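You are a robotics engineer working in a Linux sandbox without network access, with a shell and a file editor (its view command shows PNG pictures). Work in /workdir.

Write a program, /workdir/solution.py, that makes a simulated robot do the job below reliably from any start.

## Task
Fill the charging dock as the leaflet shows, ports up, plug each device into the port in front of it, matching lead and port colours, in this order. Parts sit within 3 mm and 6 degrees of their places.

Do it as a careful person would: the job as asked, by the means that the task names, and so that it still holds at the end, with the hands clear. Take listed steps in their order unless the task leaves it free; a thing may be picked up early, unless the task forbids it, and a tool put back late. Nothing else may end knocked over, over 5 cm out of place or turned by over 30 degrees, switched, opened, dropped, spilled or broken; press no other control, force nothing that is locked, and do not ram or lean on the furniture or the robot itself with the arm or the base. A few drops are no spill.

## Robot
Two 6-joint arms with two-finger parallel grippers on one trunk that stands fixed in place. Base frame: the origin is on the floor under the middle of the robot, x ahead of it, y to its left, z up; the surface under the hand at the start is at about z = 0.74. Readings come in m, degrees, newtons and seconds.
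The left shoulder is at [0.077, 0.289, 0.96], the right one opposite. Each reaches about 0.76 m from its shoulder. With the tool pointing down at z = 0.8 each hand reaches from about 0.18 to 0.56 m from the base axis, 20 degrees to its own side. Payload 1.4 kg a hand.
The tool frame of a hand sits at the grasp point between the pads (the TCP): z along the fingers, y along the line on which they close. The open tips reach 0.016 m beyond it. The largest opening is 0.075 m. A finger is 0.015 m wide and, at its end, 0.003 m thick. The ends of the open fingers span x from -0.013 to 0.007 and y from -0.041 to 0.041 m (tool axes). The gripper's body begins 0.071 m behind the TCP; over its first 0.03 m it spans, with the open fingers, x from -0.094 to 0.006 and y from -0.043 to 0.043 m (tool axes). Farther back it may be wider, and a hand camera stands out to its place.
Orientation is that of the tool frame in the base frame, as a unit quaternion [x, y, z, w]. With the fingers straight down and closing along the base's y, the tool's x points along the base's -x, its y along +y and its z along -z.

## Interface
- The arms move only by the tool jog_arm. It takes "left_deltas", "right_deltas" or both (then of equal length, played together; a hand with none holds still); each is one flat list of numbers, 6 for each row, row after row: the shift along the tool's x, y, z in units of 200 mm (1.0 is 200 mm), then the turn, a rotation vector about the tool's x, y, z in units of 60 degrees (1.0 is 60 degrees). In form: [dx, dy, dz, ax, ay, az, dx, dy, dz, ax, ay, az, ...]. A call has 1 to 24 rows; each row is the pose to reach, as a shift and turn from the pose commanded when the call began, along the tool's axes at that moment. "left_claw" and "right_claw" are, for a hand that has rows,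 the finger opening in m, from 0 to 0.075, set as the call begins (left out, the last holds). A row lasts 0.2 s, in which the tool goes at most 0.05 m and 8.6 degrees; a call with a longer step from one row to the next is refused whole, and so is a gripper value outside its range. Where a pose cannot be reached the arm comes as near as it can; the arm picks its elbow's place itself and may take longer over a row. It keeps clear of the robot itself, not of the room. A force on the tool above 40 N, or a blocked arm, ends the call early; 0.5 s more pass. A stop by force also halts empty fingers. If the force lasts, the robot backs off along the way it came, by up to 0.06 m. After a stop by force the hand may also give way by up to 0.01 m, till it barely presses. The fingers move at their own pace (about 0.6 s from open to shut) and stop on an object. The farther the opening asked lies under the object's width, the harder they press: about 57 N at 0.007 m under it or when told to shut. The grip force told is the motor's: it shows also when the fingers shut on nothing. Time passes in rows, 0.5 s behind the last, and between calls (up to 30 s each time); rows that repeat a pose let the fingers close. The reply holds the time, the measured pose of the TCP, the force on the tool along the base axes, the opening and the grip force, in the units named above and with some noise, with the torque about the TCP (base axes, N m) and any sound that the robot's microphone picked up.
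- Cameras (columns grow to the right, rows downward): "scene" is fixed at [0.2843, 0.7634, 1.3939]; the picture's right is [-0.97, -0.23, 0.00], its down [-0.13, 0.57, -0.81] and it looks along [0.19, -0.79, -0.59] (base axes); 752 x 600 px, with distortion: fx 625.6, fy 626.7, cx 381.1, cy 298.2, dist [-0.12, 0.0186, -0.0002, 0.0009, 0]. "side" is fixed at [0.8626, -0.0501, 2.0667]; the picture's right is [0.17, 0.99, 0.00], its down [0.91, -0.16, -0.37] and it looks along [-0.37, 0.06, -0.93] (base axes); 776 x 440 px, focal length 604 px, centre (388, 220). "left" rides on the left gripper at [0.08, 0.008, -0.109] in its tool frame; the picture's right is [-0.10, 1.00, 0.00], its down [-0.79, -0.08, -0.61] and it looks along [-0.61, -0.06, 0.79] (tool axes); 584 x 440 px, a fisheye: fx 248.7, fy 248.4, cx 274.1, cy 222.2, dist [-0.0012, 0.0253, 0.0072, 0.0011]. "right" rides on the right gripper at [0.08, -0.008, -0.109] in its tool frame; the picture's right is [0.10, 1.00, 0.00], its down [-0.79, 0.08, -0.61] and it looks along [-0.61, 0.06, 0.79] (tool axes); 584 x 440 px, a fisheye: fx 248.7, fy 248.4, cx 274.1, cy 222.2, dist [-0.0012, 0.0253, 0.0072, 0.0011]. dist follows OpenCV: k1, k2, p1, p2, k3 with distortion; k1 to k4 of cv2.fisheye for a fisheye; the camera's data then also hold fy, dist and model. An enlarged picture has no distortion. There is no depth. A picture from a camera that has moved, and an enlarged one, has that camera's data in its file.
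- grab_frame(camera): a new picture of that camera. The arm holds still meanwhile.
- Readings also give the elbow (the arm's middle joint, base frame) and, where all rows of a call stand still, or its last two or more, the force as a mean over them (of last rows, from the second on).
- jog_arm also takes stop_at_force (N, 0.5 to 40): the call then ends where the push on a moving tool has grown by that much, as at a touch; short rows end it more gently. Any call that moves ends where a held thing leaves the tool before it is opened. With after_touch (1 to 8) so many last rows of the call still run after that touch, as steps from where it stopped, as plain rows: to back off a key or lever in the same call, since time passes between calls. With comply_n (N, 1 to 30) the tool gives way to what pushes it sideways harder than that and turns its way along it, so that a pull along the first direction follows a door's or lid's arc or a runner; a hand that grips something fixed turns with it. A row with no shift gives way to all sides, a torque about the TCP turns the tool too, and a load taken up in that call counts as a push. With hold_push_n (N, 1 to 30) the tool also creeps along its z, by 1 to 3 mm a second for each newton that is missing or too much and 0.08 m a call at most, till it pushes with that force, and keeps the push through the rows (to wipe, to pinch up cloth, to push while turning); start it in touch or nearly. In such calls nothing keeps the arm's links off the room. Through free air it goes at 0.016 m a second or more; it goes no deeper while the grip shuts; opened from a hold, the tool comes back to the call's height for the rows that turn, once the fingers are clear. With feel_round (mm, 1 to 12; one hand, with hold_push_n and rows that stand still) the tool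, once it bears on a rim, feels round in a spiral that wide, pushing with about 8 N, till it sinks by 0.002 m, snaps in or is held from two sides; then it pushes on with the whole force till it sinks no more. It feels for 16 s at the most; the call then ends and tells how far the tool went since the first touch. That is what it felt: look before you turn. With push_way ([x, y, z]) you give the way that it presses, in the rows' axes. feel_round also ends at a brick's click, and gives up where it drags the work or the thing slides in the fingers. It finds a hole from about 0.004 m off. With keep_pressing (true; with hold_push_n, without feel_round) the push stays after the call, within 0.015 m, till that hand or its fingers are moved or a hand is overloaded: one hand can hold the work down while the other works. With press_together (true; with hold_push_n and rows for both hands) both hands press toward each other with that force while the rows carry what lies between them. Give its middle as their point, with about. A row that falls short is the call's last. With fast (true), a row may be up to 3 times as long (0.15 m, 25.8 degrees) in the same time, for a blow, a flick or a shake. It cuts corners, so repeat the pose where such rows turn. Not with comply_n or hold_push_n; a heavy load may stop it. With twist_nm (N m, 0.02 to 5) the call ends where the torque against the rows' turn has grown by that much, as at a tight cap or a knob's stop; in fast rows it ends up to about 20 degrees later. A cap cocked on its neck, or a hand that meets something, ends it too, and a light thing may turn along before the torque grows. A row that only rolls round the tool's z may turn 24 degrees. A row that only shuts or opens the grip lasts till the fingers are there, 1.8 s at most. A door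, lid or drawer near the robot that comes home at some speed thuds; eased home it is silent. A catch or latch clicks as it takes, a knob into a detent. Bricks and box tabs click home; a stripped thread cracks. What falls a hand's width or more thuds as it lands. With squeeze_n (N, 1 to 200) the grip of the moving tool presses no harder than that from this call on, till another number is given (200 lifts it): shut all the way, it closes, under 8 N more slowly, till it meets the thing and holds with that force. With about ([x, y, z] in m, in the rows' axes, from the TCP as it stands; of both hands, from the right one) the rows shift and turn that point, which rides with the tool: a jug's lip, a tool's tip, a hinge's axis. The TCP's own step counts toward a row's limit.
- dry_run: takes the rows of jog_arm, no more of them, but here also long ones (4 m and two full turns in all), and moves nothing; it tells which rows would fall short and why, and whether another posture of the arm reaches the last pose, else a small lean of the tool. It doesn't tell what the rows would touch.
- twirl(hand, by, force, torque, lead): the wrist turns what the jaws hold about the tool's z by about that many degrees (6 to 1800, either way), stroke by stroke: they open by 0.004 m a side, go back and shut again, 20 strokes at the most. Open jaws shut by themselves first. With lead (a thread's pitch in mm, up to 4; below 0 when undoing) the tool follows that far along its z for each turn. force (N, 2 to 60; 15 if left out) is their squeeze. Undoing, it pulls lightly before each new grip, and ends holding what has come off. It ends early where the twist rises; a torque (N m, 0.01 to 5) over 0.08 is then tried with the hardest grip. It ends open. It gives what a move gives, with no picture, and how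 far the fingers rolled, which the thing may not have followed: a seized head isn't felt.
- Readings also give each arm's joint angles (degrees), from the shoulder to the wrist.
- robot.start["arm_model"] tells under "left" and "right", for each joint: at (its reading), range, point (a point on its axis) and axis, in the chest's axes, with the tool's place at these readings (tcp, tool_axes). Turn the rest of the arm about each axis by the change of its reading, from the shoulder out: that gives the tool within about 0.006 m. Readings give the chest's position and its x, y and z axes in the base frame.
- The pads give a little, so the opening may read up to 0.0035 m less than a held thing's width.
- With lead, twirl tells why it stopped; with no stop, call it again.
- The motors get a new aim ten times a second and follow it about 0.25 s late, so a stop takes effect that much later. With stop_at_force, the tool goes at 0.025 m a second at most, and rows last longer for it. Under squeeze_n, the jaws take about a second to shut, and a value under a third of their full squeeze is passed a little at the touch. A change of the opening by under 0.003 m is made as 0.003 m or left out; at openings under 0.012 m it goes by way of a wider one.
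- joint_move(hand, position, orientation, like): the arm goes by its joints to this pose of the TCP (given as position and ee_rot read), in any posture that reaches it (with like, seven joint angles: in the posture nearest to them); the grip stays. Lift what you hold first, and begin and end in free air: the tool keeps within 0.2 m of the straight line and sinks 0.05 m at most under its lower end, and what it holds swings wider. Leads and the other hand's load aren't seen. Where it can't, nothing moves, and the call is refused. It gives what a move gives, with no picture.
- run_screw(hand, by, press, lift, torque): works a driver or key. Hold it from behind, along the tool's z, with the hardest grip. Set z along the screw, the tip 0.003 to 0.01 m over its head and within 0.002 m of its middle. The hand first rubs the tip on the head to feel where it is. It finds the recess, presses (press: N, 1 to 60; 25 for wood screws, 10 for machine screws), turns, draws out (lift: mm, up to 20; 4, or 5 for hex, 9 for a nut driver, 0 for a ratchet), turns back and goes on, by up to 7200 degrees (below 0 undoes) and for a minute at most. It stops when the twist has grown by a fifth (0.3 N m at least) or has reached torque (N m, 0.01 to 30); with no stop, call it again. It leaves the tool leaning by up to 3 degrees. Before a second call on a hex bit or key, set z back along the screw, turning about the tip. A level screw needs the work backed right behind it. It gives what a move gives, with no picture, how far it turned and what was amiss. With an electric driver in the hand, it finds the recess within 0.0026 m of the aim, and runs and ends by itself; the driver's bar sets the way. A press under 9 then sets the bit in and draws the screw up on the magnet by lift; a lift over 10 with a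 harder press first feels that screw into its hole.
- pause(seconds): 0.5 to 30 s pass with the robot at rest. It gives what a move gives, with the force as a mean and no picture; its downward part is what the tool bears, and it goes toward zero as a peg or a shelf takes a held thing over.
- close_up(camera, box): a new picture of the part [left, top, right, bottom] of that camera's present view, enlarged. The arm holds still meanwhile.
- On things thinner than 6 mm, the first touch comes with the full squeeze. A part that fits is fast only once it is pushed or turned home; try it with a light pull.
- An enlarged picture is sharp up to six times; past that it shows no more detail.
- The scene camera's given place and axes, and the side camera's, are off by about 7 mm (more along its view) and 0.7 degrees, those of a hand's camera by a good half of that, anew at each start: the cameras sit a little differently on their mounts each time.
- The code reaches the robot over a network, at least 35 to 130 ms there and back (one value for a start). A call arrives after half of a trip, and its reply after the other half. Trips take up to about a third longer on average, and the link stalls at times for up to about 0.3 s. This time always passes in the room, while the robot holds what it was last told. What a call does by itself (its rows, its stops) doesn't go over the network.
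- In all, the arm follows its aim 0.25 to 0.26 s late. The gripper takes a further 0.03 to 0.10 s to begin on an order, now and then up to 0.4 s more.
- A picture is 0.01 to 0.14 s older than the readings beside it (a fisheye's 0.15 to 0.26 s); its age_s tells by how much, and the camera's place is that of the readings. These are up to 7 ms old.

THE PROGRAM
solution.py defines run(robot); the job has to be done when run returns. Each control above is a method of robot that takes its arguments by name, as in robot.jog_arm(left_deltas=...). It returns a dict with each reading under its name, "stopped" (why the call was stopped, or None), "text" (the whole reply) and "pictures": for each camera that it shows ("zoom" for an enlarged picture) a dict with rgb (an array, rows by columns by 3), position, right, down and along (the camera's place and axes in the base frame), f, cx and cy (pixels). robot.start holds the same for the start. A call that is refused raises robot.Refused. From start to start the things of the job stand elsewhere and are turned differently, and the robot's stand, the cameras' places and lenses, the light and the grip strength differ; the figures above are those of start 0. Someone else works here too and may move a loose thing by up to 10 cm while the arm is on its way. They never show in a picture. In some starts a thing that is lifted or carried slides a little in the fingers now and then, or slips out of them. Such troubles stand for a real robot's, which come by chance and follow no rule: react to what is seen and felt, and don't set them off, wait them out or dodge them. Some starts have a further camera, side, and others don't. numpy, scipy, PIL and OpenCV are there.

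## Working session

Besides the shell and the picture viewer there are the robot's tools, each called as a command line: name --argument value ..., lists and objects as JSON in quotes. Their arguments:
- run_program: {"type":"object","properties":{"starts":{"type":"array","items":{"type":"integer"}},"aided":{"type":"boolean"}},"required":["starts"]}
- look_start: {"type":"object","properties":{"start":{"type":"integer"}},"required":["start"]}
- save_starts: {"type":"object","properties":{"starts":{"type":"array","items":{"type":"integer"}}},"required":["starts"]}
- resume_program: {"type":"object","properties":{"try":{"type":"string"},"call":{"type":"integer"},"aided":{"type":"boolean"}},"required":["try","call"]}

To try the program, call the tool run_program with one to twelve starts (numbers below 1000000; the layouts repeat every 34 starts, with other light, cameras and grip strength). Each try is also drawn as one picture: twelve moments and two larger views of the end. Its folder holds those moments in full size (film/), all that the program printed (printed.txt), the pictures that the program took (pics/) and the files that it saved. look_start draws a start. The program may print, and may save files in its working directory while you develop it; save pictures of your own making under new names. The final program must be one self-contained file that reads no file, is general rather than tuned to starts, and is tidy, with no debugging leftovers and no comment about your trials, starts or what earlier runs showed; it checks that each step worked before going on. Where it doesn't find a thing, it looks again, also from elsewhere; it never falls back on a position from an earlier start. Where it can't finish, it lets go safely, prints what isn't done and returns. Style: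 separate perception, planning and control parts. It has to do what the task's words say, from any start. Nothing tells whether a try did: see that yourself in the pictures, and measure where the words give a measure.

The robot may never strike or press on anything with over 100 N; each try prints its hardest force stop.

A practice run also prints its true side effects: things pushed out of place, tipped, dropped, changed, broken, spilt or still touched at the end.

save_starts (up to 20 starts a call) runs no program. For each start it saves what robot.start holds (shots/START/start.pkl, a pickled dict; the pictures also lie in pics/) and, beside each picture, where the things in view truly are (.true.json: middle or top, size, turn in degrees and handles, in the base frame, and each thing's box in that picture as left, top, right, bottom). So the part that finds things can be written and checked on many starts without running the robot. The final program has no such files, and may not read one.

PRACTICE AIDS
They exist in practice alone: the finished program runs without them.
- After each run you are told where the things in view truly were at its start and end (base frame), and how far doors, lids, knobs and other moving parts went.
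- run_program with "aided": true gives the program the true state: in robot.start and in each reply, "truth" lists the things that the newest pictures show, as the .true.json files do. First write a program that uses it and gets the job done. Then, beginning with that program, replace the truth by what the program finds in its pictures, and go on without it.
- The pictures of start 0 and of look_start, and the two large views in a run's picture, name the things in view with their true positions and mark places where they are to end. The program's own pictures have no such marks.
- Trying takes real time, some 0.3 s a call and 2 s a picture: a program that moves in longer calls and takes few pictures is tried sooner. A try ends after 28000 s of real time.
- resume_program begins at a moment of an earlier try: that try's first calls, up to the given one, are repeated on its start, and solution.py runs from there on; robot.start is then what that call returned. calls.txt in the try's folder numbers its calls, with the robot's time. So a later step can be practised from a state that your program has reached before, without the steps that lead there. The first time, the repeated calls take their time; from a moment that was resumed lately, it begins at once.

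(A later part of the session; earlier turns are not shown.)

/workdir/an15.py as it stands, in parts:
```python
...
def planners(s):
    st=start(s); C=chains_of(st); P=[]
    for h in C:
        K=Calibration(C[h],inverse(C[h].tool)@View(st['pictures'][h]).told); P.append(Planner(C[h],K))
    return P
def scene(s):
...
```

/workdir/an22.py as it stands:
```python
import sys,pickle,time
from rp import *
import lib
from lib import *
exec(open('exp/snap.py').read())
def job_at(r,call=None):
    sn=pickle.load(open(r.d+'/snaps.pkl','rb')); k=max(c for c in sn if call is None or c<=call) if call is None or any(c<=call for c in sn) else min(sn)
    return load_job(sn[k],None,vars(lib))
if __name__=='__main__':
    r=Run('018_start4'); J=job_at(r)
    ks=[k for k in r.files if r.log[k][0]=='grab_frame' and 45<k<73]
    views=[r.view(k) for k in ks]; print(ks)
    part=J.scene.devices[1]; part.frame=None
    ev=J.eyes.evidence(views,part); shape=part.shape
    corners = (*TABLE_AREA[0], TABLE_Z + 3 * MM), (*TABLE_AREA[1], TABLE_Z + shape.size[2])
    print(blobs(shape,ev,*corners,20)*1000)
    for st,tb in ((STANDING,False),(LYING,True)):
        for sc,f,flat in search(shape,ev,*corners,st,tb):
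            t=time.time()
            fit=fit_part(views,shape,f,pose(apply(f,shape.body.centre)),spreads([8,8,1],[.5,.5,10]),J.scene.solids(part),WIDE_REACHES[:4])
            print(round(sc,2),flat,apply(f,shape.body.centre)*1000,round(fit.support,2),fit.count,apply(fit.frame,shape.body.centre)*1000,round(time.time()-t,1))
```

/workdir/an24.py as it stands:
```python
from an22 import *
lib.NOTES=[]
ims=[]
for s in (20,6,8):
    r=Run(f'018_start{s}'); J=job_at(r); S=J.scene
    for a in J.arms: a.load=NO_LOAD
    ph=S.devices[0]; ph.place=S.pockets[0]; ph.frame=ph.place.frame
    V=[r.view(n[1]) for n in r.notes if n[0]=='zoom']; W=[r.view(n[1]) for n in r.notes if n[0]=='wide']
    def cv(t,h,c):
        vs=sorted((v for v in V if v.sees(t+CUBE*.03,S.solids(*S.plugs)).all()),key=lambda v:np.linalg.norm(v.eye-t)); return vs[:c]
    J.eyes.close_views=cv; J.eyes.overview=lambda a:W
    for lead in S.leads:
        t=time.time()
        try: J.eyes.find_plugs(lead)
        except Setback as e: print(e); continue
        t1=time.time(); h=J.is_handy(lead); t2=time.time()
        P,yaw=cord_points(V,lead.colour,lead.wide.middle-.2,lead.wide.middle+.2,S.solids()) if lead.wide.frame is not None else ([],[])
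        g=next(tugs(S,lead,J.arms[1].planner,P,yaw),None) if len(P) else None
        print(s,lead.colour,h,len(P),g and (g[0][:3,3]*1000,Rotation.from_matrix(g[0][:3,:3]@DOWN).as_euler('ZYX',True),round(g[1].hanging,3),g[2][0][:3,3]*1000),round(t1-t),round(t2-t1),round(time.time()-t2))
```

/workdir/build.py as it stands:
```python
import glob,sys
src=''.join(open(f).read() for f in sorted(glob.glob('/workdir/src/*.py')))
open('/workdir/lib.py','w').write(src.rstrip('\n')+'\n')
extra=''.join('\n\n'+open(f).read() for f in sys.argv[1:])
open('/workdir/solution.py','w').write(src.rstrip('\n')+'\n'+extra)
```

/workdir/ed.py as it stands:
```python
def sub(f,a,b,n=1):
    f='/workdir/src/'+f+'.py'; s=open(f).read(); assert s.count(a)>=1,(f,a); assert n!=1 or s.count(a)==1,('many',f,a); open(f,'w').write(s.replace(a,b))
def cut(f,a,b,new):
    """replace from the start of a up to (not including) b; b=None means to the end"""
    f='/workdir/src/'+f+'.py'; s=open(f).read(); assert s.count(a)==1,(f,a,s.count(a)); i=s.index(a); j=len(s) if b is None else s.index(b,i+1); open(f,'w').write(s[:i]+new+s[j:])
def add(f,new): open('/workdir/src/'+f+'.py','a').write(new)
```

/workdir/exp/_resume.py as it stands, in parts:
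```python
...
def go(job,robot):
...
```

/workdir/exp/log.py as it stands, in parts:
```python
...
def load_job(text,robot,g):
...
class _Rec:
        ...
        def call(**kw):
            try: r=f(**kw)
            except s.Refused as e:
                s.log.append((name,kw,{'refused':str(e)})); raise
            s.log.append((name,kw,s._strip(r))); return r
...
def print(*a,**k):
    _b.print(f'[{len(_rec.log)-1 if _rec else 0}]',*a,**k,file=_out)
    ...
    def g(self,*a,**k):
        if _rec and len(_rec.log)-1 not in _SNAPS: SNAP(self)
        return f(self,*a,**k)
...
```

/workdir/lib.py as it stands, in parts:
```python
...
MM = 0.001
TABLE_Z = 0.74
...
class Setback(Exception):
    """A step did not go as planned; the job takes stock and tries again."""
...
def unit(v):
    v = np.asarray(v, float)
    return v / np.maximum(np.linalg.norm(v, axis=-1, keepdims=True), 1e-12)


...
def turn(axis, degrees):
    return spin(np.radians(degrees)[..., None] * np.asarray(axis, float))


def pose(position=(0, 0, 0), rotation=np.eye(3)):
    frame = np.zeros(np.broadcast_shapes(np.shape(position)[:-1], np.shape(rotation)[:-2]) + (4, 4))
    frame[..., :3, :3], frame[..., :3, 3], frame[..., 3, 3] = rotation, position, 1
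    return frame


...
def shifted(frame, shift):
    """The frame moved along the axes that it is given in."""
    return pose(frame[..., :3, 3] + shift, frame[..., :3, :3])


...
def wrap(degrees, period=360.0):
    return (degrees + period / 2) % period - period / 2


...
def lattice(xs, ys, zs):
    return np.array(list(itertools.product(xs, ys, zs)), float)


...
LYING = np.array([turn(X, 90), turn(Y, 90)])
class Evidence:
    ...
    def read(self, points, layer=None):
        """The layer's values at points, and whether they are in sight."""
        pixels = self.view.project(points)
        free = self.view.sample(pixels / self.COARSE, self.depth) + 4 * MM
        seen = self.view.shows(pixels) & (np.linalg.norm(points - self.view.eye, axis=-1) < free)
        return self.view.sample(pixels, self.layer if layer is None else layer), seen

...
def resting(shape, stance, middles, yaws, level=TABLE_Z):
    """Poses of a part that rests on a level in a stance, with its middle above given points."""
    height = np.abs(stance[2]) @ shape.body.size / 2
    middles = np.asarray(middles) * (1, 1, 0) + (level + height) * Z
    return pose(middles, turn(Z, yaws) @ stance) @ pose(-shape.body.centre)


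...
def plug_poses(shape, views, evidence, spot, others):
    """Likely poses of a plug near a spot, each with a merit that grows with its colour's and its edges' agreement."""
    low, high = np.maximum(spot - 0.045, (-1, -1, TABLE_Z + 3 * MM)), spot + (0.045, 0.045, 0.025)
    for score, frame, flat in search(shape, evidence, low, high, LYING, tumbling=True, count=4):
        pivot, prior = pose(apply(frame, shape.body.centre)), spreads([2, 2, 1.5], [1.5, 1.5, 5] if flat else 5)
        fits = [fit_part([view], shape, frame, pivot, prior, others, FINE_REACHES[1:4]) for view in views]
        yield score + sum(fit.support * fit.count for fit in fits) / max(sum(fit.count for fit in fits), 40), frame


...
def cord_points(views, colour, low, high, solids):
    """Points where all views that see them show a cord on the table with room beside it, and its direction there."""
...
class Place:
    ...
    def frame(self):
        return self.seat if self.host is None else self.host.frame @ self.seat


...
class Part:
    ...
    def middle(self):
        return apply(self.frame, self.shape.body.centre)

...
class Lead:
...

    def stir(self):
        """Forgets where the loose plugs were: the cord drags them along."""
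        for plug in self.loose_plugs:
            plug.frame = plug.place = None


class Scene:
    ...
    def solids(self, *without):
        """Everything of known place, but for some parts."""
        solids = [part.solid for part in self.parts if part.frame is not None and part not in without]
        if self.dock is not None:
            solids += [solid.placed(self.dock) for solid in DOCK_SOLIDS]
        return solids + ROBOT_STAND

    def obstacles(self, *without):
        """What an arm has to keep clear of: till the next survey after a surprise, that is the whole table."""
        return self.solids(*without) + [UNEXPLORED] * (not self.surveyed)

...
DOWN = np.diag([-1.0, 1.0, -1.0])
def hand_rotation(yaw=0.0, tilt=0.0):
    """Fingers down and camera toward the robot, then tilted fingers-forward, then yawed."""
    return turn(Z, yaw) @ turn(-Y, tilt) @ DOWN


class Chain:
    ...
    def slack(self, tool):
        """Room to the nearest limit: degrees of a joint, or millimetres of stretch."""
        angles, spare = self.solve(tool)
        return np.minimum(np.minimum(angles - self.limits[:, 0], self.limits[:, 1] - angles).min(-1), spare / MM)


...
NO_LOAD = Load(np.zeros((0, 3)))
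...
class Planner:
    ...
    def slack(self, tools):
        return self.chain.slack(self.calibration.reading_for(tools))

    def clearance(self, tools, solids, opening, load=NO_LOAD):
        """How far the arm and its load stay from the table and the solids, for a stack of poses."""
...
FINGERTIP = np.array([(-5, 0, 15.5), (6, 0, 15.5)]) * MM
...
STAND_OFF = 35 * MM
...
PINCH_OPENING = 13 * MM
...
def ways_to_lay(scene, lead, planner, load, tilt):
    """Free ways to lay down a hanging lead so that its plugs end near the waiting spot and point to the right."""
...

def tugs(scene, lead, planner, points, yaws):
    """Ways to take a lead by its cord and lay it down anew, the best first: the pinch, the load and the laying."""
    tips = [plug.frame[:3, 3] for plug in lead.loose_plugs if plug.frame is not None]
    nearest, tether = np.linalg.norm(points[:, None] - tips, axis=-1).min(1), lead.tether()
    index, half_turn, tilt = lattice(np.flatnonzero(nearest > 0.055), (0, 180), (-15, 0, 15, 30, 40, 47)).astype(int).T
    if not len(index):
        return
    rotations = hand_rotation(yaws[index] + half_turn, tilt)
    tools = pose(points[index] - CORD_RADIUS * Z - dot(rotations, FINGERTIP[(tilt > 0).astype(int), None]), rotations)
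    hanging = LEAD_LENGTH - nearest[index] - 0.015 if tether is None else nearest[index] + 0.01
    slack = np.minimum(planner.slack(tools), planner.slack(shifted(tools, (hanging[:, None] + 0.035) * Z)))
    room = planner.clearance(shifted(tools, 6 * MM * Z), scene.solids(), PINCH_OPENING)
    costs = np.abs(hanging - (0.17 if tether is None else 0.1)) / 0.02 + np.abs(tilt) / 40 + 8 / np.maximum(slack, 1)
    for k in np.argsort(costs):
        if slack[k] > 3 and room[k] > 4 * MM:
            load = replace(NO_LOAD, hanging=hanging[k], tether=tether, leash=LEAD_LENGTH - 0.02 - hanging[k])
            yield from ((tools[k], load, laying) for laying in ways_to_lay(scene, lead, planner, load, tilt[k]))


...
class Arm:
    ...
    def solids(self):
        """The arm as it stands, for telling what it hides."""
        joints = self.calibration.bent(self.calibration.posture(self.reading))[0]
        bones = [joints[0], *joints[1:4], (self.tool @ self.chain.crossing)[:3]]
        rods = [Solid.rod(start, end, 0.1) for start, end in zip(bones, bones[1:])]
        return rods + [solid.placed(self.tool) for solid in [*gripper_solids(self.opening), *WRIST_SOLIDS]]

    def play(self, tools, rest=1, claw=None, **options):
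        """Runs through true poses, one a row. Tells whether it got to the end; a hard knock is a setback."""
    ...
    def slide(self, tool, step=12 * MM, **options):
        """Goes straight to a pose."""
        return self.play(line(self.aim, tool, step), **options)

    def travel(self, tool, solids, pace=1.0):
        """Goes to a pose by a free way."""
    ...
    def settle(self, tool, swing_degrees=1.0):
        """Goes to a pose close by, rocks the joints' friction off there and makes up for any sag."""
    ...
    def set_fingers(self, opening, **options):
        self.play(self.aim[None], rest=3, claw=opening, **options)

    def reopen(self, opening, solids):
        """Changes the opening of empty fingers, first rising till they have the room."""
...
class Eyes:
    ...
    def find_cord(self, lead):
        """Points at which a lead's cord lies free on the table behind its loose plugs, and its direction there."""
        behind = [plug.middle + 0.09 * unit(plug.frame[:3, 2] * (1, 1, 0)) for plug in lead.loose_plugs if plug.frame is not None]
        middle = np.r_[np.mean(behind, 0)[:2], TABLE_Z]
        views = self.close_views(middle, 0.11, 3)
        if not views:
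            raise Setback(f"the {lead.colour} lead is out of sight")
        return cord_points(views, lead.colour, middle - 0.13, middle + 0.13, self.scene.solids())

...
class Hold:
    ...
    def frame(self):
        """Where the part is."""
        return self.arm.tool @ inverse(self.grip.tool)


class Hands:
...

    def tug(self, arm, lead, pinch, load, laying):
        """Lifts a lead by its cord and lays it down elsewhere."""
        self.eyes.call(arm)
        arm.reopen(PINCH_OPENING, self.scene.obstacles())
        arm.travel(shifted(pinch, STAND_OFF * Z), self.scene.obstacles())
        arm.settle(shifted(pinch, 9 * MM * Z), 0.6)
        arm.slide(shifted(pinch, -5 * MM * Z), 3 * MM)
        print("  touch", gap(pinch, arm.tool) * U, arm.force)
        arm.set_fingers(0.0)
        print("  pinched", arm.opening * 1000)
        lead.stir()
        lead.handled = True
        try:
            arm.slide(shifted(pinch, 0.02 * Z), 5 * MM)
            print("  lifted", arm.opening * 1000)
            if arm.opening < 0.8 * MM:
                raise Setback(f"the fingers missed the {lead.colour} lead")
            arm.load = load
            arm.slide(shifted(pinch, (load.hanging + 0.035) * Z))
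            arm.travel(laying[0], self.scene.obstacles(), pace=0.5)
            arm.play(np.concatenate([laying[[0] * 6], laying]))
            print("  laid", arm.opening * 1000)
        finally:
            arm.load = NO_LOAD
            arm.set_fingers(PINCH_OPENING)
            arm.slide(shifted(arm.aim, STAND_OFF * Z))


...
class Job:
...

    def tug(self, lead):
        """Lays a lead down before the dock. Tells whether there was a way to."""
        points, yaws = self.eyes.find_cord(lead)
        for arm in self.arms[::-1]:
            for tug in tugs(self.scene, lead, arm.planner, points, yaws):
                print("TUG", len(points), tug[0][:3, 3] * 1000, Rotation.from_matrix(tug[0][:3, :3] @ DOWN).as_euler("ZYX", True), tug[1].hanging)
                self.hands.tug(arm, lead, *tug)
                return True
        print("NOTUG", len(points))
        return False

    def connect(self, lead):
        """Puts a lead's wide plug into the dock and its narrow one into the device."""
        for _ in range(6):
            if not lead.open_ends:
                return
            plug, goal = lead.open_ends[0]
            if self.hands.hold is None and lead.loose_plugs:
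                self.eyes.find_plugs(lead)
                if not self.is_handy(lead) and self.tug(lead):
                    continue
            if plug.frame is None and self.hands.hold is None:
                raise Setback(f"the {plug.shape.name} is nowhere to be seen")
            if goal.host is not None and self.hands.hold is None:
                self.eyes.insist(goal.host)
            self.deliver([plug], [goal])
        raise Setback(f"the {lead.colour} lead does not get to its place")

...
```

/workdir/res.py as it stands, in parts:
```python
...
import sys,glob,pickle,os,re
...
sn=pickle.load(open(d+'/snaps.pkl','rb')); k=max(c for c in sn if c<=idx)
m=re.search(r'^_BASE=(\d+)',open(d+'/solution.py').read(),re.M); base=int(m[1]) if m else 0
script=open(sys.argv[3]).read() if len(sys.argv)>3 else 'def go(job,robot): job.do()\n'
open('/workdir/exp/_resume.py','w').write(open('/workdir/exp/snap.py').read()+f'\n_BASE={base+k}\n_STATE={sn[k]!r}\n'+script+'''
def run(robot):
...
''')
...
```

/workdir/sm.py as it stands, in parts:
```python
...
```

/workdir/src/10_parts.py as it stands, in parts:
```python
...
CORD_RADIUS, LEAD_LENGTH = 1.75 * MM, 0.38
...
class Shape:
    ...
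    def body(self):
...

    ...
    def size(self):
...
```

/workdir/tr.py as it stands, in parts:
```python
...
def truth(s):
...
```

```bash
cd /workdir && python3 - <<'E'
s=open('res.py').read().replace("    go(job,robot)\n''')","    if job.scene.bare.shape!=job.scene.cells.shape[:2]: job.scene.bare=np.zeros(job.scene.cells.shape[:2],bool)\n    go(job,robot)\n''')"); open('res.py','w').write(s)
s=open('an22.py').read().replace("    return load_job(sn[k],None,vars(lib))","    J=load_job(sn[k],None,vars(lib))\n    if J.scene.bare.shape!=J.scene.cells.shape[:2]: J.scene.bare=np.zeros(J.scene.cells.shape[:2],bool)\n    return J"); open('an22.py','w').write(s)
E
python3 an24.py
```

```text
  spot red [ 281.25 -161.25  744.  ]
  plug narrow red plug 1.52 [ 323.78 -160.5   743.75] [-0.47 -0.88  0.  ] -1.0
  plug wide red plug 1.51 [ 290.5  -141.13  744.5 ] [-0.45 -0.9   0.  ] -1.0
HANDY red [15.8 15.9] False
20 red False 15 None 3 2 9
  spot white [ 637.5 -645.   744. ]
  spot white [727.5 292.5 744. ]
  spot white [ 682.5 -120.   744. ]
  plug wide white plug 1.18 [685.41 -98.15 743.68] [-0.09 -0.99  0.11] 0.75
  plug narrow white plug 1.15 [ 671.99 -107.99  756.59] [-0.27 -0.87  0.4 ] 0.59
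HANDY white [ inf 10.5] False
20 white False 20 (array([ 652.45, -285.6 ,  754.96]), array([-15., -47.,   0.]), np.float64(0.184), array([298.17, -64.82, 974.82])) 4 6 2
  spot blue [787.5   60.   807.75]
  spot blue [ 480. -240.  744.]
  plug wide blue plug 1.57 [ 487.82 -224.54  744.5 ] [-0.38 -0.93  0.  ] -1.0
  plug narrow blue plug 1.52 [ 522.11 -240.7   743.75] [-0.36 -0.93  0.  ] -1.0
HANDY blue [8.3 8.1] False
20 blue False 46 (array([ 437.2 , -404.37,  756.52]), array([-30., -15.,  -0.]), np.float64(0.181), array([ 298.06, -120.82,  971.03])) 3 1 2
  spot yellow [ 566.25 -180.    744.  ]
  plug wide yellow plug 1.51 [ 563.79 -155.01  744.5 ] [ 0.12 -0.99  0.  ] -1.0
  plug narrow yellow plug 1.44 [ 602.25 -152.47  743.75] [ 0.11 -0.99  0.  ] -1.0
HANDY yellow [9.1 inf] False
20 yellow False 42 (array([ 600.07, -334.4 ,  755.73]), array([  0., -40.,   0.]), np.float64(0.183), array([ 297.95, -176.82,  973.38])) 4 6 2
  spot red [ 367.5 -450.   744. ]
  plug wide red plug 1.46 [ 376.88 -433.24  737.31] [-0.35 -0.93  0.13] -0.99
  plug narrow red plug 1.42 [ 409.75 -443.77  743.75] [-0.29 -0.96  0.  ] -1.0
HANDY red [inf  8.] False
6 red False 0 None 3 6 1
  spot white [ 648.75 -345.    744.  ]
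  plug wide white plug 1.28 [ 656.47 -327.58  741.68] [-0.3  -0.95  0.08] -0.93
  plug narrow white plug 1.18 [ 688.6  -336.74  743.75] [-0.19 -0.98  0.  ] -1.0
HANDY white [inf inf] False
6 white False 22 None 4 14 1
  spot blue [ 547.5 -345.   744. ]
  spot blue [ 716.25 -131.25  807.75]
  spot blue [ 468.75 -281.25  807.75]
  spot blue [ 510.  -352.5  744. ]
  plug narrow blue plug 1.43 [ 544.75 -327.81  743.75] [ 0.14 -0.99  0.  ] -1.0
  plug wide blue plug 1.22 [ 506.54 -331.19  744.5 ] [ 0.14 -0.99  0.  ] -1.0
HANDY blue [16.5 15.6] False
6 blue False 10 None 4 3 1
  spot yellow [ 506.25 -457.5   744.  ]
  spot yellow [ 543.75 -457.5   747.75]
  spot yellow [367.5  108.75 774.  ]
  spot yellow [ 506.25 -405.    789.  ]
  spot yellow [352.5   82.5  807.75]
  spot yellow [ 506.25 -457.5   744.  ]
  spot yellow [ 543.75 -457.5   747.75]
  spot yellow [367.5  108.75 774.  ]
  spot yellow [ 506.25 -405.    789.  ]
  spot yellow [352.5   82.5  807.75]
the yellow lead is nowhere to be seen
  spot red [ 382.5  -333.75  744.  ]
  plug narrow red plug 1.63 [ 393.9  -318.88  743.75] [-0.62 -0.79  0.  ] -1.0
  plug wide red plug 1.58 [ 364.92 -294.28  744.5 ] [-0.6 -0.8  0. ] -1.0
HANDY red [8.  7.9] False
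8 red False 49 (array([ 264.81, -448.01,  756.52]), array([-60., -15.,  -0.]), np.float64(0.183), array([ 296.89, -106.17,  973.2 ])) 4 0 2
  spot white [ 656.25 -255.    744.  ]
  plug wide white plug 1.28 [ 650.09 -235.34  744.5 ] [ 0.31 -0.95  0.  ] -1.0
  plug narrow white plug 1.23 [ 686.94 -226.5   747.59] [ 0.4  -0.9  -0.19] 0.34
HANDY white [inf inf] False
8 white False 26 None 4 11 2
  spot blue [ 547.5 -225.   744. ]
  plug wide blue plug 1.53 [ 536.81 -204.17  744.5 ] [ 0.48 -0.87  0.  ] -1.0
  plug narrow blue plug 1.46 [ 571.28 -187.81  743.75] [ 0.49 -0.87  0.  ] -1.0
HANDY blue [inf inf] False
8 blue False 28 (array([ 626.25, -357.14,  754.96]), array([-15., -47.,   0.]), np.float64(0.183), array([ 295.79, -218.16,  973.26])) 4 14 2
  spot yellow [ 513.75 -360.    744.  ]
  plug wide yellow plug 1.36 [ 517.09 -340.18  740.16] [-0.   -0.98  0.17] -0.98
  plug narrow yellow plug 1.34 [ 552.69 -339.17  743.75] [ 0.1  -0.99  0.  ] -1.0
HANDY yellow [ inf 16.3] False
8 yellow False 12 None 4 9 2
```

```bash
cd /workdir && cat tr.py; cat an15.py | head -40; ls shots | tr '\n' ' '
```

```text
import json,glob,pickle,numpy as np
def truth(s):
    T={}
    for f in sorted(glob.glob(f'shots/{s}/pics/*.true.json')):
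        for t in json.load(open(f))['things']:
            k=t['name']
            if k=='dock divider': k+=str(t['centre'])
            T.setdefault(k,t)
    return T
def start(s): return pickle.load(open(f'shots/{s}/start.pkl','rb'))
from rp import *
from lib import *
from tr import *
import time,sys,lib
D=pickle.load(open('docks.pkl','rb'))
lib.print=lambda *a,**k:None
def planners(s):
    st=start(s); C=chains_of(st); P=[]
    for h in C:
        K=Calibration(C[h],inverse(C[h].tool)@View(st['pictures'][h]).told); P.append(Planner(C[h],K))
    return P
def scene(s):
    from lib import Scene
    d=D[s]; S=Scene(); S.set_dock(flat_pose(d[0],d[1],.776,d[3])); T=truth(s)
    for p,n in zip(S.devices,('small phone','big battery pack','slim battery pack','pocket speaker')):
        t=T.get(n)
        p.frame=flat_pose(*t['centre'][:2],t['foot_top_z'][0],t['yaw']+90) if t else flat_pose(.3,.5,.74,0)
    F=S.devices[0].frame
    ds=[t for n,t in T.items() if n.startswith('dock div')]
    if ds and (np.array(ds[0]['centre'])-F[:3,3])@F[:3,1]<0: F=F@HALF_TURNS[1]
    S.set_rack(F@inverse(RACK_SLOTS[0])); S.surveyed=True
    S.bare[:]=S.cells[...,1]>d[1]-.1
    return S
def desc(g):
    R=g.tool[:3,:3]; return f"{'E' if abs(R[0,1])>.5 else ''}{np.degrees(np.arctan2(R[2,0],-R[2,2])):.0f}"
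class A: pass
class H:
    def __init__(s,S): s.S=S; s.hold=None; s.out=[]
    def pick(s,arm,part,grip,play): s.hold=Hold(arm,part,grip); part.frame=part.place=None; s.out.append(f"{part.shape.name[:2]}{arm.name[0]}{desc(grip)}")
    def put(s,place,frame): s.hold.part.frame,s.hold.part.place=frame,place; s.hold=None; s.out[-1]+='' if place in s.S.slots+s.S.pockets else '>'
if __name__=='__main__':
  for s in map(int,sys.argv[1:]):
    t0=time.time(); J=Job.__new__(Job); J.scene=scene(s); J.hands=H(J.scene); J.arms=[]
    for n,p in zip('LR',planners(s)): a=A(); a.name=n; a.planner=p; J.arms.append(a)
    try: J.fill_dock()
    except Setback as e: J.hands.out.append('FAIL '+str(e))
    print(s,*J.hands.out,int(time.time()-t0),flush=True)
0 1 10 11 12 13 14 15 16 17 18 19 2 20 21 22 23 24 25 26 27 28 29 3 30 31 32 33 4 5 6 7 8 9 
```

```bash
cd /workdir && cat > an25.py <<'E'
from an15 import *
def filled(s):
    S=scene(s); T=truth(s)
    for p,pl in zip(S.dividers+S.devices,S.slots+S.pockets): p.place=pl; p.frame=pl.frame
    S.bare[:]=True
    for l in S.leads:
        for p,_ in l.ends:
            t=T.get(p.shape.name)
            if t: p.frame=resting(p.shape,LYING[1],np.array(t['centre']),t['yaw']-90)@pose((0,0,p.shape.body.centre[2]-p.shape.size[2]/2))
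    return S
def U_of(l):
    w,n=l.wide.frame,l.narrow.frame; d=unit(w[:3,2]+n[:3,2]); a,b=w[:3,3],n[:3,3]; r=np.linalg.norm(a-b)/2; e=unit(b-a); c=(a+b)/2+d*(.178-r)
    P=[(q+d*k,d) for q in (a,b) for k in np.arange(.05,.178-r,.008)]+[(c+r*(np.cos(t)*e+np.sin(t)*d),-np.sin(t)*e+np.cos(t)*d) for t in np.radians(np.arange(0,181,22.5))]
    pts=np.array([p for p,_ in P]); pts[:,2]=TABLE_Z+CORD_RADIUS
    return pts,np.array([np.round(np.degrees(np.arctan2(v[1],v[0]))/15)*15%180 for _,v in P])
if __name__=='__main__':
  for s in range(34):
    S=filled(s); P=planners(s); out=[]
    for l in S.leads[:2]:
        if l.wide.frame is None or l.narrow.frame is None: out.append('?'); continue
        if l.wide.frame[1,2]>0:
            for p,_ in l.ends: p.frame=p.frame@pose(p.shape.size[2]*Z,turn(X,180))
        pts,yaws=U_of(l); g=next(tugs(S,l,P[1],pts,yaws),None)
        out.append(f'{l.colour} {l.wide.middle[:2]*1000//1} apex {pts[-5,:2]*1000//1} '+('NONE' if g is None else f"{Rotation.from_matrix(g[0][:3,:3]@DOWN).as_euler('ZYX',True)[:2].round()} h{g[1].hanging:.2f} lay{(g[2][0][:2,3]-l.waiting_spot)*1000//1}"))
    print(s,*out,flush=True)
E
python3 an25.py
```

```text
0 red [ 266. -181.] apex [ 219. -336.] [75.  0.] h0.20 lay[  0. -21.] white [ 583. -136.] apex [ 607. -293.] [  0. -40.] h0.19 lay[ -3. -20.]
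1 red [ 351. -120.] apex [ 298. -271.] [-30.   0.] h0.19 lay[ -3. -21.] white [ 657. -168.] apex [ 586. -310.] [-30. -40.] h0.19 lay[ -3. -21.]
2 red [ 316. -103.] apex [ 254. -249.] [-60.   0.] h0.19 lay[ -3. -21.] white [ 642. -149.] apex [ 627. -309.] [  0. -40.] h0.19 lay[ -3. -21.]
3 red [ 270. -198.] apex [ 200. -340.] NONE white [ 553. -191.] apex [ 503. -342.] [-30. -30.] h0.19 lay[ -3. -21.]
4 red [ 275. -203.] apex [ 250. -360.] [45.  0.] h0.20 lay[  0. -20.] white [ 674. -217.] apex [ 636. -370.] [-30. -47.] h0.19 lay[ 17. -21.]
5 red [ 404. -406.] apex [ 376. -562.] [-15. -15.] h0.19 lay[ -4. -21.] white [ 673. -439.] apex [ 683. -598.] NONE
6 red [ 382. -457.] apex [ 354. -613.] [-45. -15.] h0.19 lay[ -3. -20.] white [ 659. -350.] apex [ 644. -508.] [-15. -47.] h0.19 lay[ -3. -20.]
7 red [ 302. -296.] apex [ 290. -454.] [-15.   0.] h0.19 lay[  0. -21.] white [ 637. -338.] apex [ 709. -479.] NONE
8 red [ 377. -370.] apex [ 297. -507.] [-45. -15.] h0.19 lay[ 16. -21.] white [ 680. -314.] apex [ 746. -457.] NONE
9 red [ 338. -220.] apex [ 338. -379.] [-15. -15.] h0.19 lay[ -4. -20.] white [ 628. -285.] apex [ 602. -441.] [-15. -40.] h0.19 lay[ -3. -20.]
10 red [ 318. -209.] apex [ 413. -336.] [  0. -15.] h0.19 lay[ -3. -20.] white [ 672. -170.] apex [ 691. -328.] [  0. -47.] h0.19 lay[ -3. -20.]
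11 red [ 387. -242.] apex [ 472. -374.] [  0. -15.] h0.19 lay[ -3. -20.] white [ 587. -118.] apex [ 606. -276.] [  0. -40.] h0.19 lay[ -3. -20.]
12 red [ 328. -257.] apex [ 278. -408.] [-30.   0.] h0.19 lay[  0. -20.] white [ 709. -313.] apex [ 624. -447.] [-45. -47.] h0.19 lay[-11. -21.]
13 red [ 325. -327.] apex [ 344. -484.] [  0. -15.] h0.19 lay[ -4. -21.] white [ 711. -207.] apex [ 711. -365.] NONE
14 red [ 311. -212.] apex [ 395. -347.] [ 15. -15.] h0.19 lay[ -3. -21.] white [ 683. -319.] apex [ 730. -471.] NONE
15 red [ 423. -304.] apex [ 420. -463.] [-15. -15.] h0.19 lay[ -4. -21.] white [ 667. -374.] apex [ 710. -526.] NONE
16 red [ 388. -319.] apex [ 472. -454.] [  0. -15.] h0.19 lay[ -3. -20.] white [ 531. -257.] apex [ 534. -415.] [-15. -30.] h0.19 lay[ -3. -20.]
17 red [ 330. -210.] apex [ 327. -369.] [-15.   0.] h0.19 lay[  0. -20.] white [ 676. -251.] apex [ 632. -403.] [-30. -47.] h0.19 lay[ 17. -21.]
18 red [ 268. -197.] apex [ 338. -340.] [15.  0.] h0.19 lay[  0. -90.] white [ 676. -152.] apex [ 599. -291.] [-15. -40.] h0.19 lay[ -3. -21.]
19 red [ 304. -218.] apex [ 260. -370.] [-75.   0.] h0.19 lay[ -3. -21.] white [ 604. -365.] apex [ 639. -519.] [-15. -47.] h0.19 lay[ -3. -51.]
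20 red [ 284. -167.] apex [ 229. -316.] [60.  0.] h0.21 lay[  0. -91.] white [ 646. -129.] apex [ 667. -286.] [  0. -47.] h0.19 lay[ -3. -20.]
21 red [ 387. -258.] apex [ 381. -416.] [-15. -15.] h0.19 lay[ -4. -21.] white [ 632. -217.] apex [ 626. -375.] [-15. -40.] h0.19 lay[ -3. -21.]
22 red [ 317. -320.] apex [ 242. -460.] [-75.   0.] h0.19 lay[  0. -21.] white [ 596. -208.] apex [ 557. -362.] [-30. -30.] h0.19 lay[ -3. -20.]
23 red [ 339. -316.] apex [ 377. -489.] [-30. -15.] h0.19 lay[ -4. -21.] white [ 618. -328.] apex [ 615. -487.] [-15. -47.] h0.19 lay[ -3. -21.]
24 red [ 392. -167.] apex [ 356. -321.] [-30. -15.] h0.19 lay[ -4. -21.] white [ 681. -164.] apex [ 725. -317.] NONE
25 red [ 312. -274.] apex [ 300. -432.] [-15.   0.] h0.19 lay[  0. -51.] white [ 665. -229.] apex [ 695. -385.] [-15. -47.] h0.19 lay[ -3. -20.]
26 red [ 350. -295.] apex [ 383. -450.] [  0. -15.] h0.19 lay[ -4. -20.] white [ 639. -378.] apex [ 727. -511.] NONE
27 red [ 274. -229.] apex [ 222. -380.] [60.  0.] h0.21 lay[  0. -20.] white [ 705. -275.] apex [ 729. -429.] NONE
28 red [ 423. -269.] apex [ 390. -424.] [-15. -15.] h0.19 lay[ -4. -20.] white [ 724. -292.] apex [ 778. -441.] NONE
29 red [ 353. -301.] apex [ 414. -447.] [-15. -15.] h0.19 lay[ -3. -20.] white [ 623. -239.] apex [ 687. -384.] [-15. -47.] h0.19 lay[ -3. -20.]
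30 red [ 302. -160.] apex [ 392. -290.] [ 30. -15.] h0.19 lay[ 16. -21.] white [ 654. -188.] apex [ 591. -334.] [-30. -40.] h0.19 lay[ 17. -21.]
31 red [ 329. -304.] apex [ 283. -456.] [-30.   0.] h0.19 lay[  0. -20.] white [ 724. -293.] apex [ 662. -439.] [-30. -47.] h0.19 lay[ 17. -21.]
32 red [ 354. -240.] apex [ 436. -376.] [ 15. -15.] h0.19 lay[ -3. -21.] white [ 703. -267.] apex [ 694. -425.] NONE
33 red [303. -80.] apex [ 241. -226.] [-75.   0.] h0.19 lay[ -3. -20.] white [ 541. -152.] apex [ 641. -275.] [  0. -40.] h0.19 lay[ -3. -20.]
```

```bash
cd /workdir && cat > an26.py <<'E'
from an15 import *
P=planners(0)[1]; print(P.chain.limits.T)
tip=lattice((-5*MM,6*MM),(-3*MM,3*MM),[15.5*MM])
for roll in range(-180,181,30):
    best=None
    for tilt in range(30,85,2):
        R=hand_rotation(0,tilt)@turn(Z,roll); low=(tip@R.T); low=low[low[:,2].argmin()]
        xs=np.arange(.6,.9,.004); T=pose(np.c_[xs,0*xs-.3,0*xs+TABLE_Z+.004]-low,R)
        ok=(P.slack(T)>3)&(P.clearance(T,[],0.0)>3.5*MM)
        if ok.any() and (best is None or xs[ok].max()>best[0]): best=(xs[ok].max().round(3),tilt)
    print(roll,best)
E
python3 an26.py
```

```text
[[-148.  -88.    2.  -88.    2. -118.]
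 [ 173.  118.  175.   88.  178.  118.]]
-180 None
-150 None
-120 None
-90 (np.float64(0.8), 60)
-60 (np.float64(0.796), 62)
-30 (np.float64(0.772), 54)
0 (np.float64(0.756), 50)
30 (np.float64(0.772), 54)
60 (np.float64(0.796), 62)
90 (np.float64(0.804), 60)
120 None
150 None
180 None
```

```bash
cd /workdir && python3 - <<'E'
from ed import *
cut('58_places','def tugs(scene',None,'''def touching(spots, rotations):
    """Tool poses in which the lowest corner of the shut fingertips touches the table at some spots."""
    corners = np.vstack([FINGERTIP + 3 * MM * Y, FINGERTIP - 3 * MM * Y]) @ rotations.swapaxes(1, 2)
    weights = corners[..., 2:] < corners[..., 2:].min(1, keepdims=True) + 0.1 * MM
    return pose(spots * (1, 1, 0) + TABLE_Z * Z - np.sum(weights * corners, 1) / weights.sum(1), rotations)


def tugs(scene, lead, planner, points, yaws):
    """Ways to take a lead by its cord and lay it down anew, the best first: pinch, lift, load and laying."""
    nearest, tether = lead.distance_to_tips(points), lead.tether()
    index, half_turn, tilt = lattice(range(len(points)), (0, 180), (-15, 0, 15, 30, 40, 45, 49)).astype(int).T
    tools = touching(points[index], hand_rotation(yaws[index] + half_turn, tilt))
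    hanging = LEAD_LENGTH - nearest[index] - 0.015 if tether is None else nearest[index] + 0.01
    outward = (points[index] - planner.chain.root) * (1, 1, 0)
    inward = unit(outward) * np.minimum(0.57 - np.linalg.norm(outward, axis=1, keepdims=True), 0)
    lifted = shifted(tools, inward + (hanging[:, None] + 0.035) * Z)
    slack = np.minimum(planner.slack(tools), planner.slack(lifted))
    room = planner.clearance(shifted(tools, 6 * MM * Z), scene.solids(), PINCH_OPENING)
    costs = np.abs(hanging - (0.17 if tether is None else 0.1)) / 0.02 + np.abs(tilt) / 40 + 8 / np.maximum(slack, 1)
    for k in np.argsort(costs):
        if slack[k] > 3 and room[k] > 4 * MM:
            load = replace(NO_LOAD, hanging=hanging[k], tether=tether, leash=LEAD_LENGTH - 0.02 - hanging[k])
            yield from ((tools[k], lifted[k], load, laying) for laying in ways_to_lay(scene, lead, planner, load, tilt[k]))


def rakes(scene, lead, planner, points, yaws):
    """Strokes of the shut fingers that draw a far cord closer, the best first."""
    index, roll, tilt = lattice(range(len(points)), (0, -45, 45, -80, 80), (30, 40, 48, 55, 60)).astype(int).T
    outward = unit((points[index] - planner.chain.root) * (1, 1, 0))
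    bearings = np.degrees(np.arctan2(outward[:, 1], outward[:, 0]))
    tools = touching(points[index] + 0.013 * outward, hand_rotation(bearings, tilt) @ turn(Z, roll))
    usable = (np.abs(wrap(yaws[index] - bearings, 180)) > 45) & (planner.slack(tools) > 3) & (points[index, 0] > 0.55)
    for k in np.argsort(tilt / 20 + np.abs(roll) / 90 - lead.distance_to_tips(points)[index] / 0.025):
        stroke = shifted(tools[k], -np.arange(0, 0.085, 0.005)[:, None] * outward[k])
        if usable[k] and planner.clearance(shifted(stroke, 6 * MM * Z), scene.solids(*scene.plugs), 0.0).min() > 4 * MM:
            yield stroke
''')
sub('40_scene','''    def stir(self):''','''    def distance_to_tips(self, points):
        tips = [plug.frame[:3, 3] for plug in self.loose_plugs if plug.frame is not None]
        return np.linalg.norm(points[:, None] - tips, axis=-1).min(1)

    def stir(self):''')
sub('72_eyes','''        return cord_points(views, lead.colour, middle - 0.13, middle + 0.13, self.scene.solids())''','''        points, yaws = cord_points(views, lead.colour, middle - 0.13, middle + 0.13, self.scene.solids())
        behind_plugs = lead.distance_to_tips(points) > 0.055
        return points[behind_plugs], yaws[behind_plugs]''')
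sub('38_leads','''        yield score + sum(''','''        yield score + 0.1 * flat + sum(''')
cut('80_hands','    def tug(self, arm',None,'''    def touch_down(self, arm, tool, opening):
        """Sets the fingertips on the table."""
        self.eyes.call(arm)
        arm.reopen(opening, self.scene.obstacles())
        arm.travel(shifted(tool, STAND_OFF * Z), self.scene.obstacles())
        arm.settle(shifted(tool, 9 * MM * Z), 0.6)
        arm.slide(shifted(tool, -5 * MM * Z), 3 * MM)
        print("  touch", (arm.tool - tool)[:3, 3] * 1000, arm.force)

    def rake(self, arm, lead, stroke):
        """Draws a cord closer with the shut fingers."""
        self.touch_down(arm, stroke[0], 0.0)
        lead.stir()
        arm.play(shifted(stroke, -5 * MM * Z))
        arm.slide(shifted(stroke[-1], STAND_OFF * Z))

    def tug(self, arm, lead, pinch, lifted, load, laying):
        """Lifts a lead by its cord and lays it down elsewhere."""
        self.touch_down(arm, pinch, PINCH_OPENING)
        lead.stir()
        arm.set_fingers(0.0)
        print("  pinched", arm.opening * 1000)
        try:
            arm.slide(shifted(pinch, 0.02 * Z), 5 * MM)
            print("  lifted", arm.opening * 1000)
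            if arm.opening < 0.8 * MM:
                raise Setback(f"the fingers missed the {lead.colour} lead")
            arm.load, lead.handled = load, True
            arm.slide(lifted)
            arm.travel(laying[0], self.scene.obstacles(), pace=0.5)
            arm.play(np.concatenate([laying[[0] * 6], laying]))
            print("  laid", arm.opening * 1000)
        finally:
            arm.load = NO_LOAD
            arm.set_fingers(PINCH_OPENING)
            arm.slide(shifted(arm.aim, STAND_OFF * Z))
''')
cut('90_job','    def tug(self, lead):','    def connect(','''    def rearrange(self, lead):
        """Lays a lead down before the dock, or at least draws it closer. Tells whether there was a way to."""
        points, yaws = self.eyes.find_cord(lead)
        for arm in self.arms[::-1] if len(points) else ():
            for tug in tugs(self.scene, lead, arm.planner, points, yaws):
                print("TUG", len(points), tug[0][:3, 3] * 1000, Rotation.from_matrix(tug[0][:3, :3] @ DOWN).as_euler("ZYX", True), tug[2].hanging)
                self.hands.tug(arm, lead, *tug)
                return True
            for stroke in rakes(self.scene, lead, arm.planner, points, yaws):
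                print("RAKE", len(points), stroke[0][:3, 3] * 1000, Rotation.from_matrix(stroke[0][:3, :3] @ DOWN).as_euler("ZYX", True))
                self.hands.rake(arm, lead, stroke)
                return True
        print("NOTUG", len(points))
        return False

''')
sub('90_job','and self.tug(lead):','and self.rearrange(lead):')
s=open('an25.py').read()
s=s.replace("pts,yaws=U_of(l); g=next(tugs(S,l,P[1],pts,yaws),None)","pts,yaws=U_of(l); g=next(tugs(S,l,P[1],pts,yaws),None); k=next(rakes(S,l,P[1],pts,yaws),None) if g is None else None")
s=s.replace("('NONE' if g is None else","(('NONE' if k is None else f'RAKE {k[0,:3,3]*1000//1} {k[0,:3,2]}') if g is None else").replace("g[1].hanging","g[2].hanging").replace("g[2][0][:2,3]","g[3][0][:2,3]").replace("range(34)","(3,5,7,8,13,14,15,24,26,27,28,32)")
open('an25.py','w').write(s)
E
python3 build.py exp/log.py; python3 an25.py; python3 res.py 018_start20 9999
```

```text
3 red [ 270. -198.] apex [ 200. -340.] NONE white [ 553. -191.] apex [ 503. -342.] [-30. -30.] h0.19 lay[ -3. -21.]
5 red [ 404. -406.] apex [ 376. -562.] [-15. -15.] h0.19 lay[ -4. -21.] white [ 673. -439.] apex [ 683. -598.] [-30. -49.] h0.19 lay[-12. -21.]
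7 red [ 302. -296.] apex [ 290. -454.] [-15.   0.] h0.19 lay[  0. -21.] white [ 637. -338.] apex [ 709. -479.] [  0. -49.] h0.19 lay[ -3. -20.]
8 red [ 377. -370.] apex [ 297. -507.] [-45. -15.] h0.19 lay[ 16. -21.] white [ 680. -314.] apex [ 746. -457.] RAKE [ 726. -441.  754.] [ 0.73 -0.15 -0.67]
13 red [ 325. -327.] apex [ 344. -484.] [  0. -15.] h0.19 lay[ -4. -21.] white [ 711. -207.] apex [ 711. -365.] [-15. -49.] h0.19 lay[ -3. -21.]
14 red [ 311. -212.] apex [ 395. -347.] [ 15. -15.] h0.19 lay[ -3. -21.] white [ 683. -319.] apex [ 730. -471.] [-15. -49.] h0.19 lay[ -3. -21.]
15 red [ 423. -304.] apex [ 420. -463.] [-15. -15.] h0.19 lay[ -4. -21.] white [ 667. -374.] apex [ 710. -526.] [-15. -49.] h0.19 lay[-12. -21.]
24 red [ 392. -167.] apex [ 356. -321.] [-30. -15.] h0.19 lay[ -4. -21.] white [ 681. -164.] apex [ 725. -317.] [  0. -49.] h0.19 lay[ -3. -21.]
26 red [ 350. -295.] apex [ 383. -450.] [  0. -15.] h0.19 lay[ -4. -20.] white [ 639. -378.] apex [ 727. -511.] [-15. -49.] h0.19 lay[ -3. -20.]
27 red [ 274. -229.] apex [ 222. -380.] [60.  0.] h0.21 lay[  0. -20.] white [ 705. -275.] apex [ 729. -429.] [-15. -49.] h0.19 lay[ -3. -21.]
28 red [ 423. -269.] apex [ 390. -424.] [-15. -15.] h0.19 lay[ -4. -20.] white [ 724. -292.] apex [ 778. -441.] RAKE [ 762. -428.  752.] [ 0.8  -0.15 -0.57]
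32 red [ 354. -240.] apex [ 436. -376.] [ 15. -15.] h0.19 lay[ -3. -21.] white [ 703. -267.] apex [ 694. -425.] [-15. -45.] h0.19 lay[ -3. -21.]
018_start20 index 421 call 421 snaps [66, 74, 86, 95, 108, 116, 157, 165, 193, 200, 213, 224, 238, 246, 258, 265, 285, 294, 308, 338, 366, 394, 401, 421]
```

resume_program --try "018_start20" --call 421

```text
start 20: the program ran to its end; ended at 1692 s after 449 calls; force stops 0; side effects: none; picture: runs/019_start20/film.png
truly, at the start (base frame, m): dock divider middle [0.424, 0.295, 0.775], turned -118.0 degrees; dock divider middle [0.408, 0.263, 0.775], turned -118.0 degrees; dock divider middle [0.391, 0.231, 0.775], turned -118.0 degrees; dock divider middle [0.374, 0.199, 0.775], turned -118.0 degrees; dock divider middle [0.358, 0.167, 0.775], turned -118.0 degrees; small phone middle [0.341, 0.135, 0.807], turned -118.0 degrees; big battery pack middle [0.553, 0.284, 0.792], turned 154.0 degrees; slim battery pack middle [0.558, 0.49, 0.786], turned -166.0 degrees; pocket speaker middle [0.652, 0.027, 0.78], turned 17.0 degrees; short red lead middle [0.257, -0.26, 0.742]; wide red plug middle [0.286, -0.163, 0.744], turned -27.0 degrees; narrow red plug middle [0.319, -0.181, 0.744], turned -27.0 degrees; short white lead middle [0.666, -0.224, 0.742]; wide white plug middle [0.646, -0.124, 0.744], turned 1.0 degrees; narrow white plug middle [0.684, -0.125, 0.744], turned 1.0 degrees; short blue lead middle [0.465, -0.346, 0.742]
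truly, at the end (base frame, m): dock divider middle [0.502, -0.113, 0.79], turned -90.0 degrees; dock divider middle [0.502, -0.056, 0.79], turned -90.0 degrees; dock divider middle [0.502, 0.0, 0.79], turned -90.0 degrees; dock divider middle [0.502, 0.056, 0.79], turned -91.0 degrees; dock divider middle [0.502, 0.112, 0.79], turned 90.0 degrees; small phone middle [0.502, 0.084, 0.816], turned -90.0 degrees; big battery pack middle [0.502, 0.028, 0.806], turned 90.0 degrees; slim battery pack middle [0.502, -0.029, 0.8], turned 90.0 degrees; pocket speaker middle [0.502, -0.085, 0.794], turned -90.0 degrees; short red lead middle [0.331, 0.092, 0.776]; wide red plug middle [0.432, 0.084, 0.785], turned -89.0 degrees; narrow red plug middle [0.21, 0.047, 0.748], turned -41.0 degrees; short white lead middle [0.666, -0.224, 0.742]; wide white plug middle [0.646, -0.124, 0.744], turned 1.0 degrees; narrow white plug middle [0.684, -0.125, 0.744], turned 1.0 degrees; short blue lead middle [0.465, -0.346, 0.742]
.59 88 1.0 [ 4.16 -1.35  0.62 -0.   -0.05 -0.08]
[441]   measure narrow red plug 0.45 70 1.0 [27.64  1.18 19.21 -2.91  5.49  2.54]
[445]   gripped 7.0 12.9 [-1.3 -2.6  4.4]
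[447] SETBACK the fingers missed the narrow red plug
[449] real 1010 cpu 145
```

```bash
cd /workdir && python3 sm.py 019_start20 0 9999 dip press plug spot pinched lifted laid touch gripped | cut -c1-170
```

```text
[20] PICK phone 5 left [-27 -20 0 ] 0.016 m0.65/1.0
[25] gripped 12.9 10.0 [ 0.1 -1. -0.8] PUT goal a a a t t t t t t t a a t d-0.91 m0.77/0.92
[73] spot red [ 315. -180. 744.]
[77] plug wide red plug 1.73 [ 290.48 -141.62 744.5 ] [-0.45 -0.89 0. ] -1.0
[77] plug narrow red plug 1.69 [ 323.32 -160.74 743.75] [-0.46 -0.89 0. ] -1.0
[77] HANDY red [15.6 16.1] False
[83] TUG 27 [ 240.41 -314.18 756.27] [30. 15. -0.] 0.19127612695712054
[87] touch [ 0.21 -0.8 -0.37] [ 2.5 2.2 17. ]
[88] pinched 1.5
[89] lifted 1.9
[93] laid 1.5
[101] spot red [375. -22.5 744. ]
[106] plug wide red plug 1.66 [331.82 -88.75 744.5 ] [-0.1 1. 0. ] -1.0
[106] plug narrow red plug 1.61 [386.26 -48.49 743.75] [-0.35 0.94 0. ] -1.0
[106] HANDY red [ 8.5 16.6] True
[106] PICK wide red plug 8 right [95 37 0 ] 0.016 m0.8/1.0
[113] gripped 16.299999999999997 16.8 [0.5 0.5 3. ] PUT goal a a
[125] dip [ 0.18 0.24 -2.53 -0.45 -0.53 -0.56] [-3.5 -5.2 3.6]
[126] press 10 [ 0.08 -0.96 -2.1 -0.33 -0.56 0.01] [-4.2 -0.6 12. ]
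[127] press 16 [-0.52 -1.17 -4.21 -0.69 -0.31 -0.03] [-5.8 -0.8 19.3]
[128] press 21 [-0.42 -2.65 -6.1 -1.36 -0.67 -0.22] [-10.3 -5. 25.5]
[129] press 25 [ -2.41 -5.03 -11.57 -2.33 -0.16 -0.05] [-10. -3.3 27.2]
[130] press 28 [ -3.4 -6.44 -13.81 -2.74 -0.12 0.01] [-10.3 -2.7 30.6] d-0.12 m0.85/0.91
[141] spot red [352.5 105. 755.25]
[146] spot red [393.75 -22.5 747.75]
[151] plug narrow red plug 1.46 [394.57 -44.56 746.45] [-0.04 1. 0. ] 0.0
[151] HANDY red [inf] True
[158] TUG 3 [375.77 85.91 756.42] [-60. -30. 0.] 0.1395332163550315
[165] touch [ 1.14 -0.79 -1.4 ] [-2.1 3.1 10.5]
[166] pinched 0.7
[167] lifted 0.0
[169] SETBACK the fingers missed the red lead
[197] spot red [341.25 108.75 759. ]
[202] spot red [393.75 -22.5 747.75]
[207] plug narrow red plug 1.32 [396.88 -45.82 752.91] [-0.12 0.99 -0.07] -0.14
[207] HANDY red [inf] True
[213] NOTUG 10 m0.73/0.94
[215] SETBACK no way for the narrow red plug
[244] spot red [397.5 -26.25 744. ]
[248] plug narrow red plug 1.19 [397.84 -44.74 751.96] [-0.1 0.97 -0.21] 0.42
[248] HANDY red [inf] True
[254] TUG 8 [382.31 68.1 756.42] [-75. -30. 0.] 0.1218363442808652
[258] touch [-1.46 0.49 -1.69] [-6. 4.9 12.5]
[259] pinched 1.9
[260] lifted 1.9
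[265] laid 1.5
[274] spot red [356.25 60. 751.5 ]
[278] plug narrow red plug 1.59 [375.73 51.58 749.19] [-0.85 0.52 -0.05] -0.79
[278] HANDY red [inf] True
[285] TUG 6 [301.83 104.29 755.5 ] [-45. 0. 0.] 0.10156842232702856
[290] touch [ 0.81 0.98 -0.92] [-1.9 -2.5 6.3]
[291] pinched 1.5
[292] lifted 1.5
[295] laid 1.5
[303] spot red [367.5 63.75 744. ]
[307] plug narrow red plug 1.31 [389.53 60.36 749.01] [-0.99 0.1 -0.03] 0.95
[307] HANDY red [16.7] True m0.85/0.89
[309] PICK narrow red plug 16 right [-179 20 20] 0.016 m0.56/1.0
[316] gripped 0.0 12.9 [-0.9 -0.2 2.7]
[318] SETBACK the fingers missed the narrow red plug
[339] PICK phone 6 left [ 1 -18 -0] 0.016 m0.89/0.97
[345] gripped 12.6 10.0 [ 0.2 -1. -0.4] PUT goal a a t d-0.47 m0.72/1.0
[369] spot red [360. 45. 747.75]
[373] plug narrow red plug 1.53 [381.56 37.41 748.56] [-0.92 0.39 -0.01] -0.89
[373] HANDY red [inf] True
[379] TUG 5 [295.27 80.91 755.5 ] [150. 0. 0.] 0.10637514854799836
[383] touch [ 0.33 0.88 -0.74] [-0.4 -0.3 5.7]
[384] pinched 1.1
[385] lifted 1.1
[389] laid 0.4
[397] spot red [221.25 67.5 744. ]
[401] plug narrow red plug 1.57 [211.44 42.14 754.49] [ 0.4 0.9 -0.19] 0.41
[401] HANDY red [inf] False
[409] TUG 10 [241.5 103.94 755.5 ] [60. 0. 0.] 0.07941075061264805
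[415] touch [ 0.09 0.01 -0.88] [-0.2 -2. 6.8]
[416] pinched 1.5
[417] lifted 1.5
[420] laid 1.5
[428] spot red [213.75 60. 744. ]
[432] plug narrow red plug 1.24 [198.94 38.96 750.21] [0.62 0.78 0.04] -0.81
[432] HANDY red [16.1] False m0.77/1.0
[434] PICK narrow red plug 16 right [51 -2 35] 0.007 m0.35/0.78 m0.59/1.0 m0.45/1.0
[445] gripped 7.0 12.9 [-1.3 -2.6 4.4]
[447] SETBACK the fingers missed the narrow red plug
```

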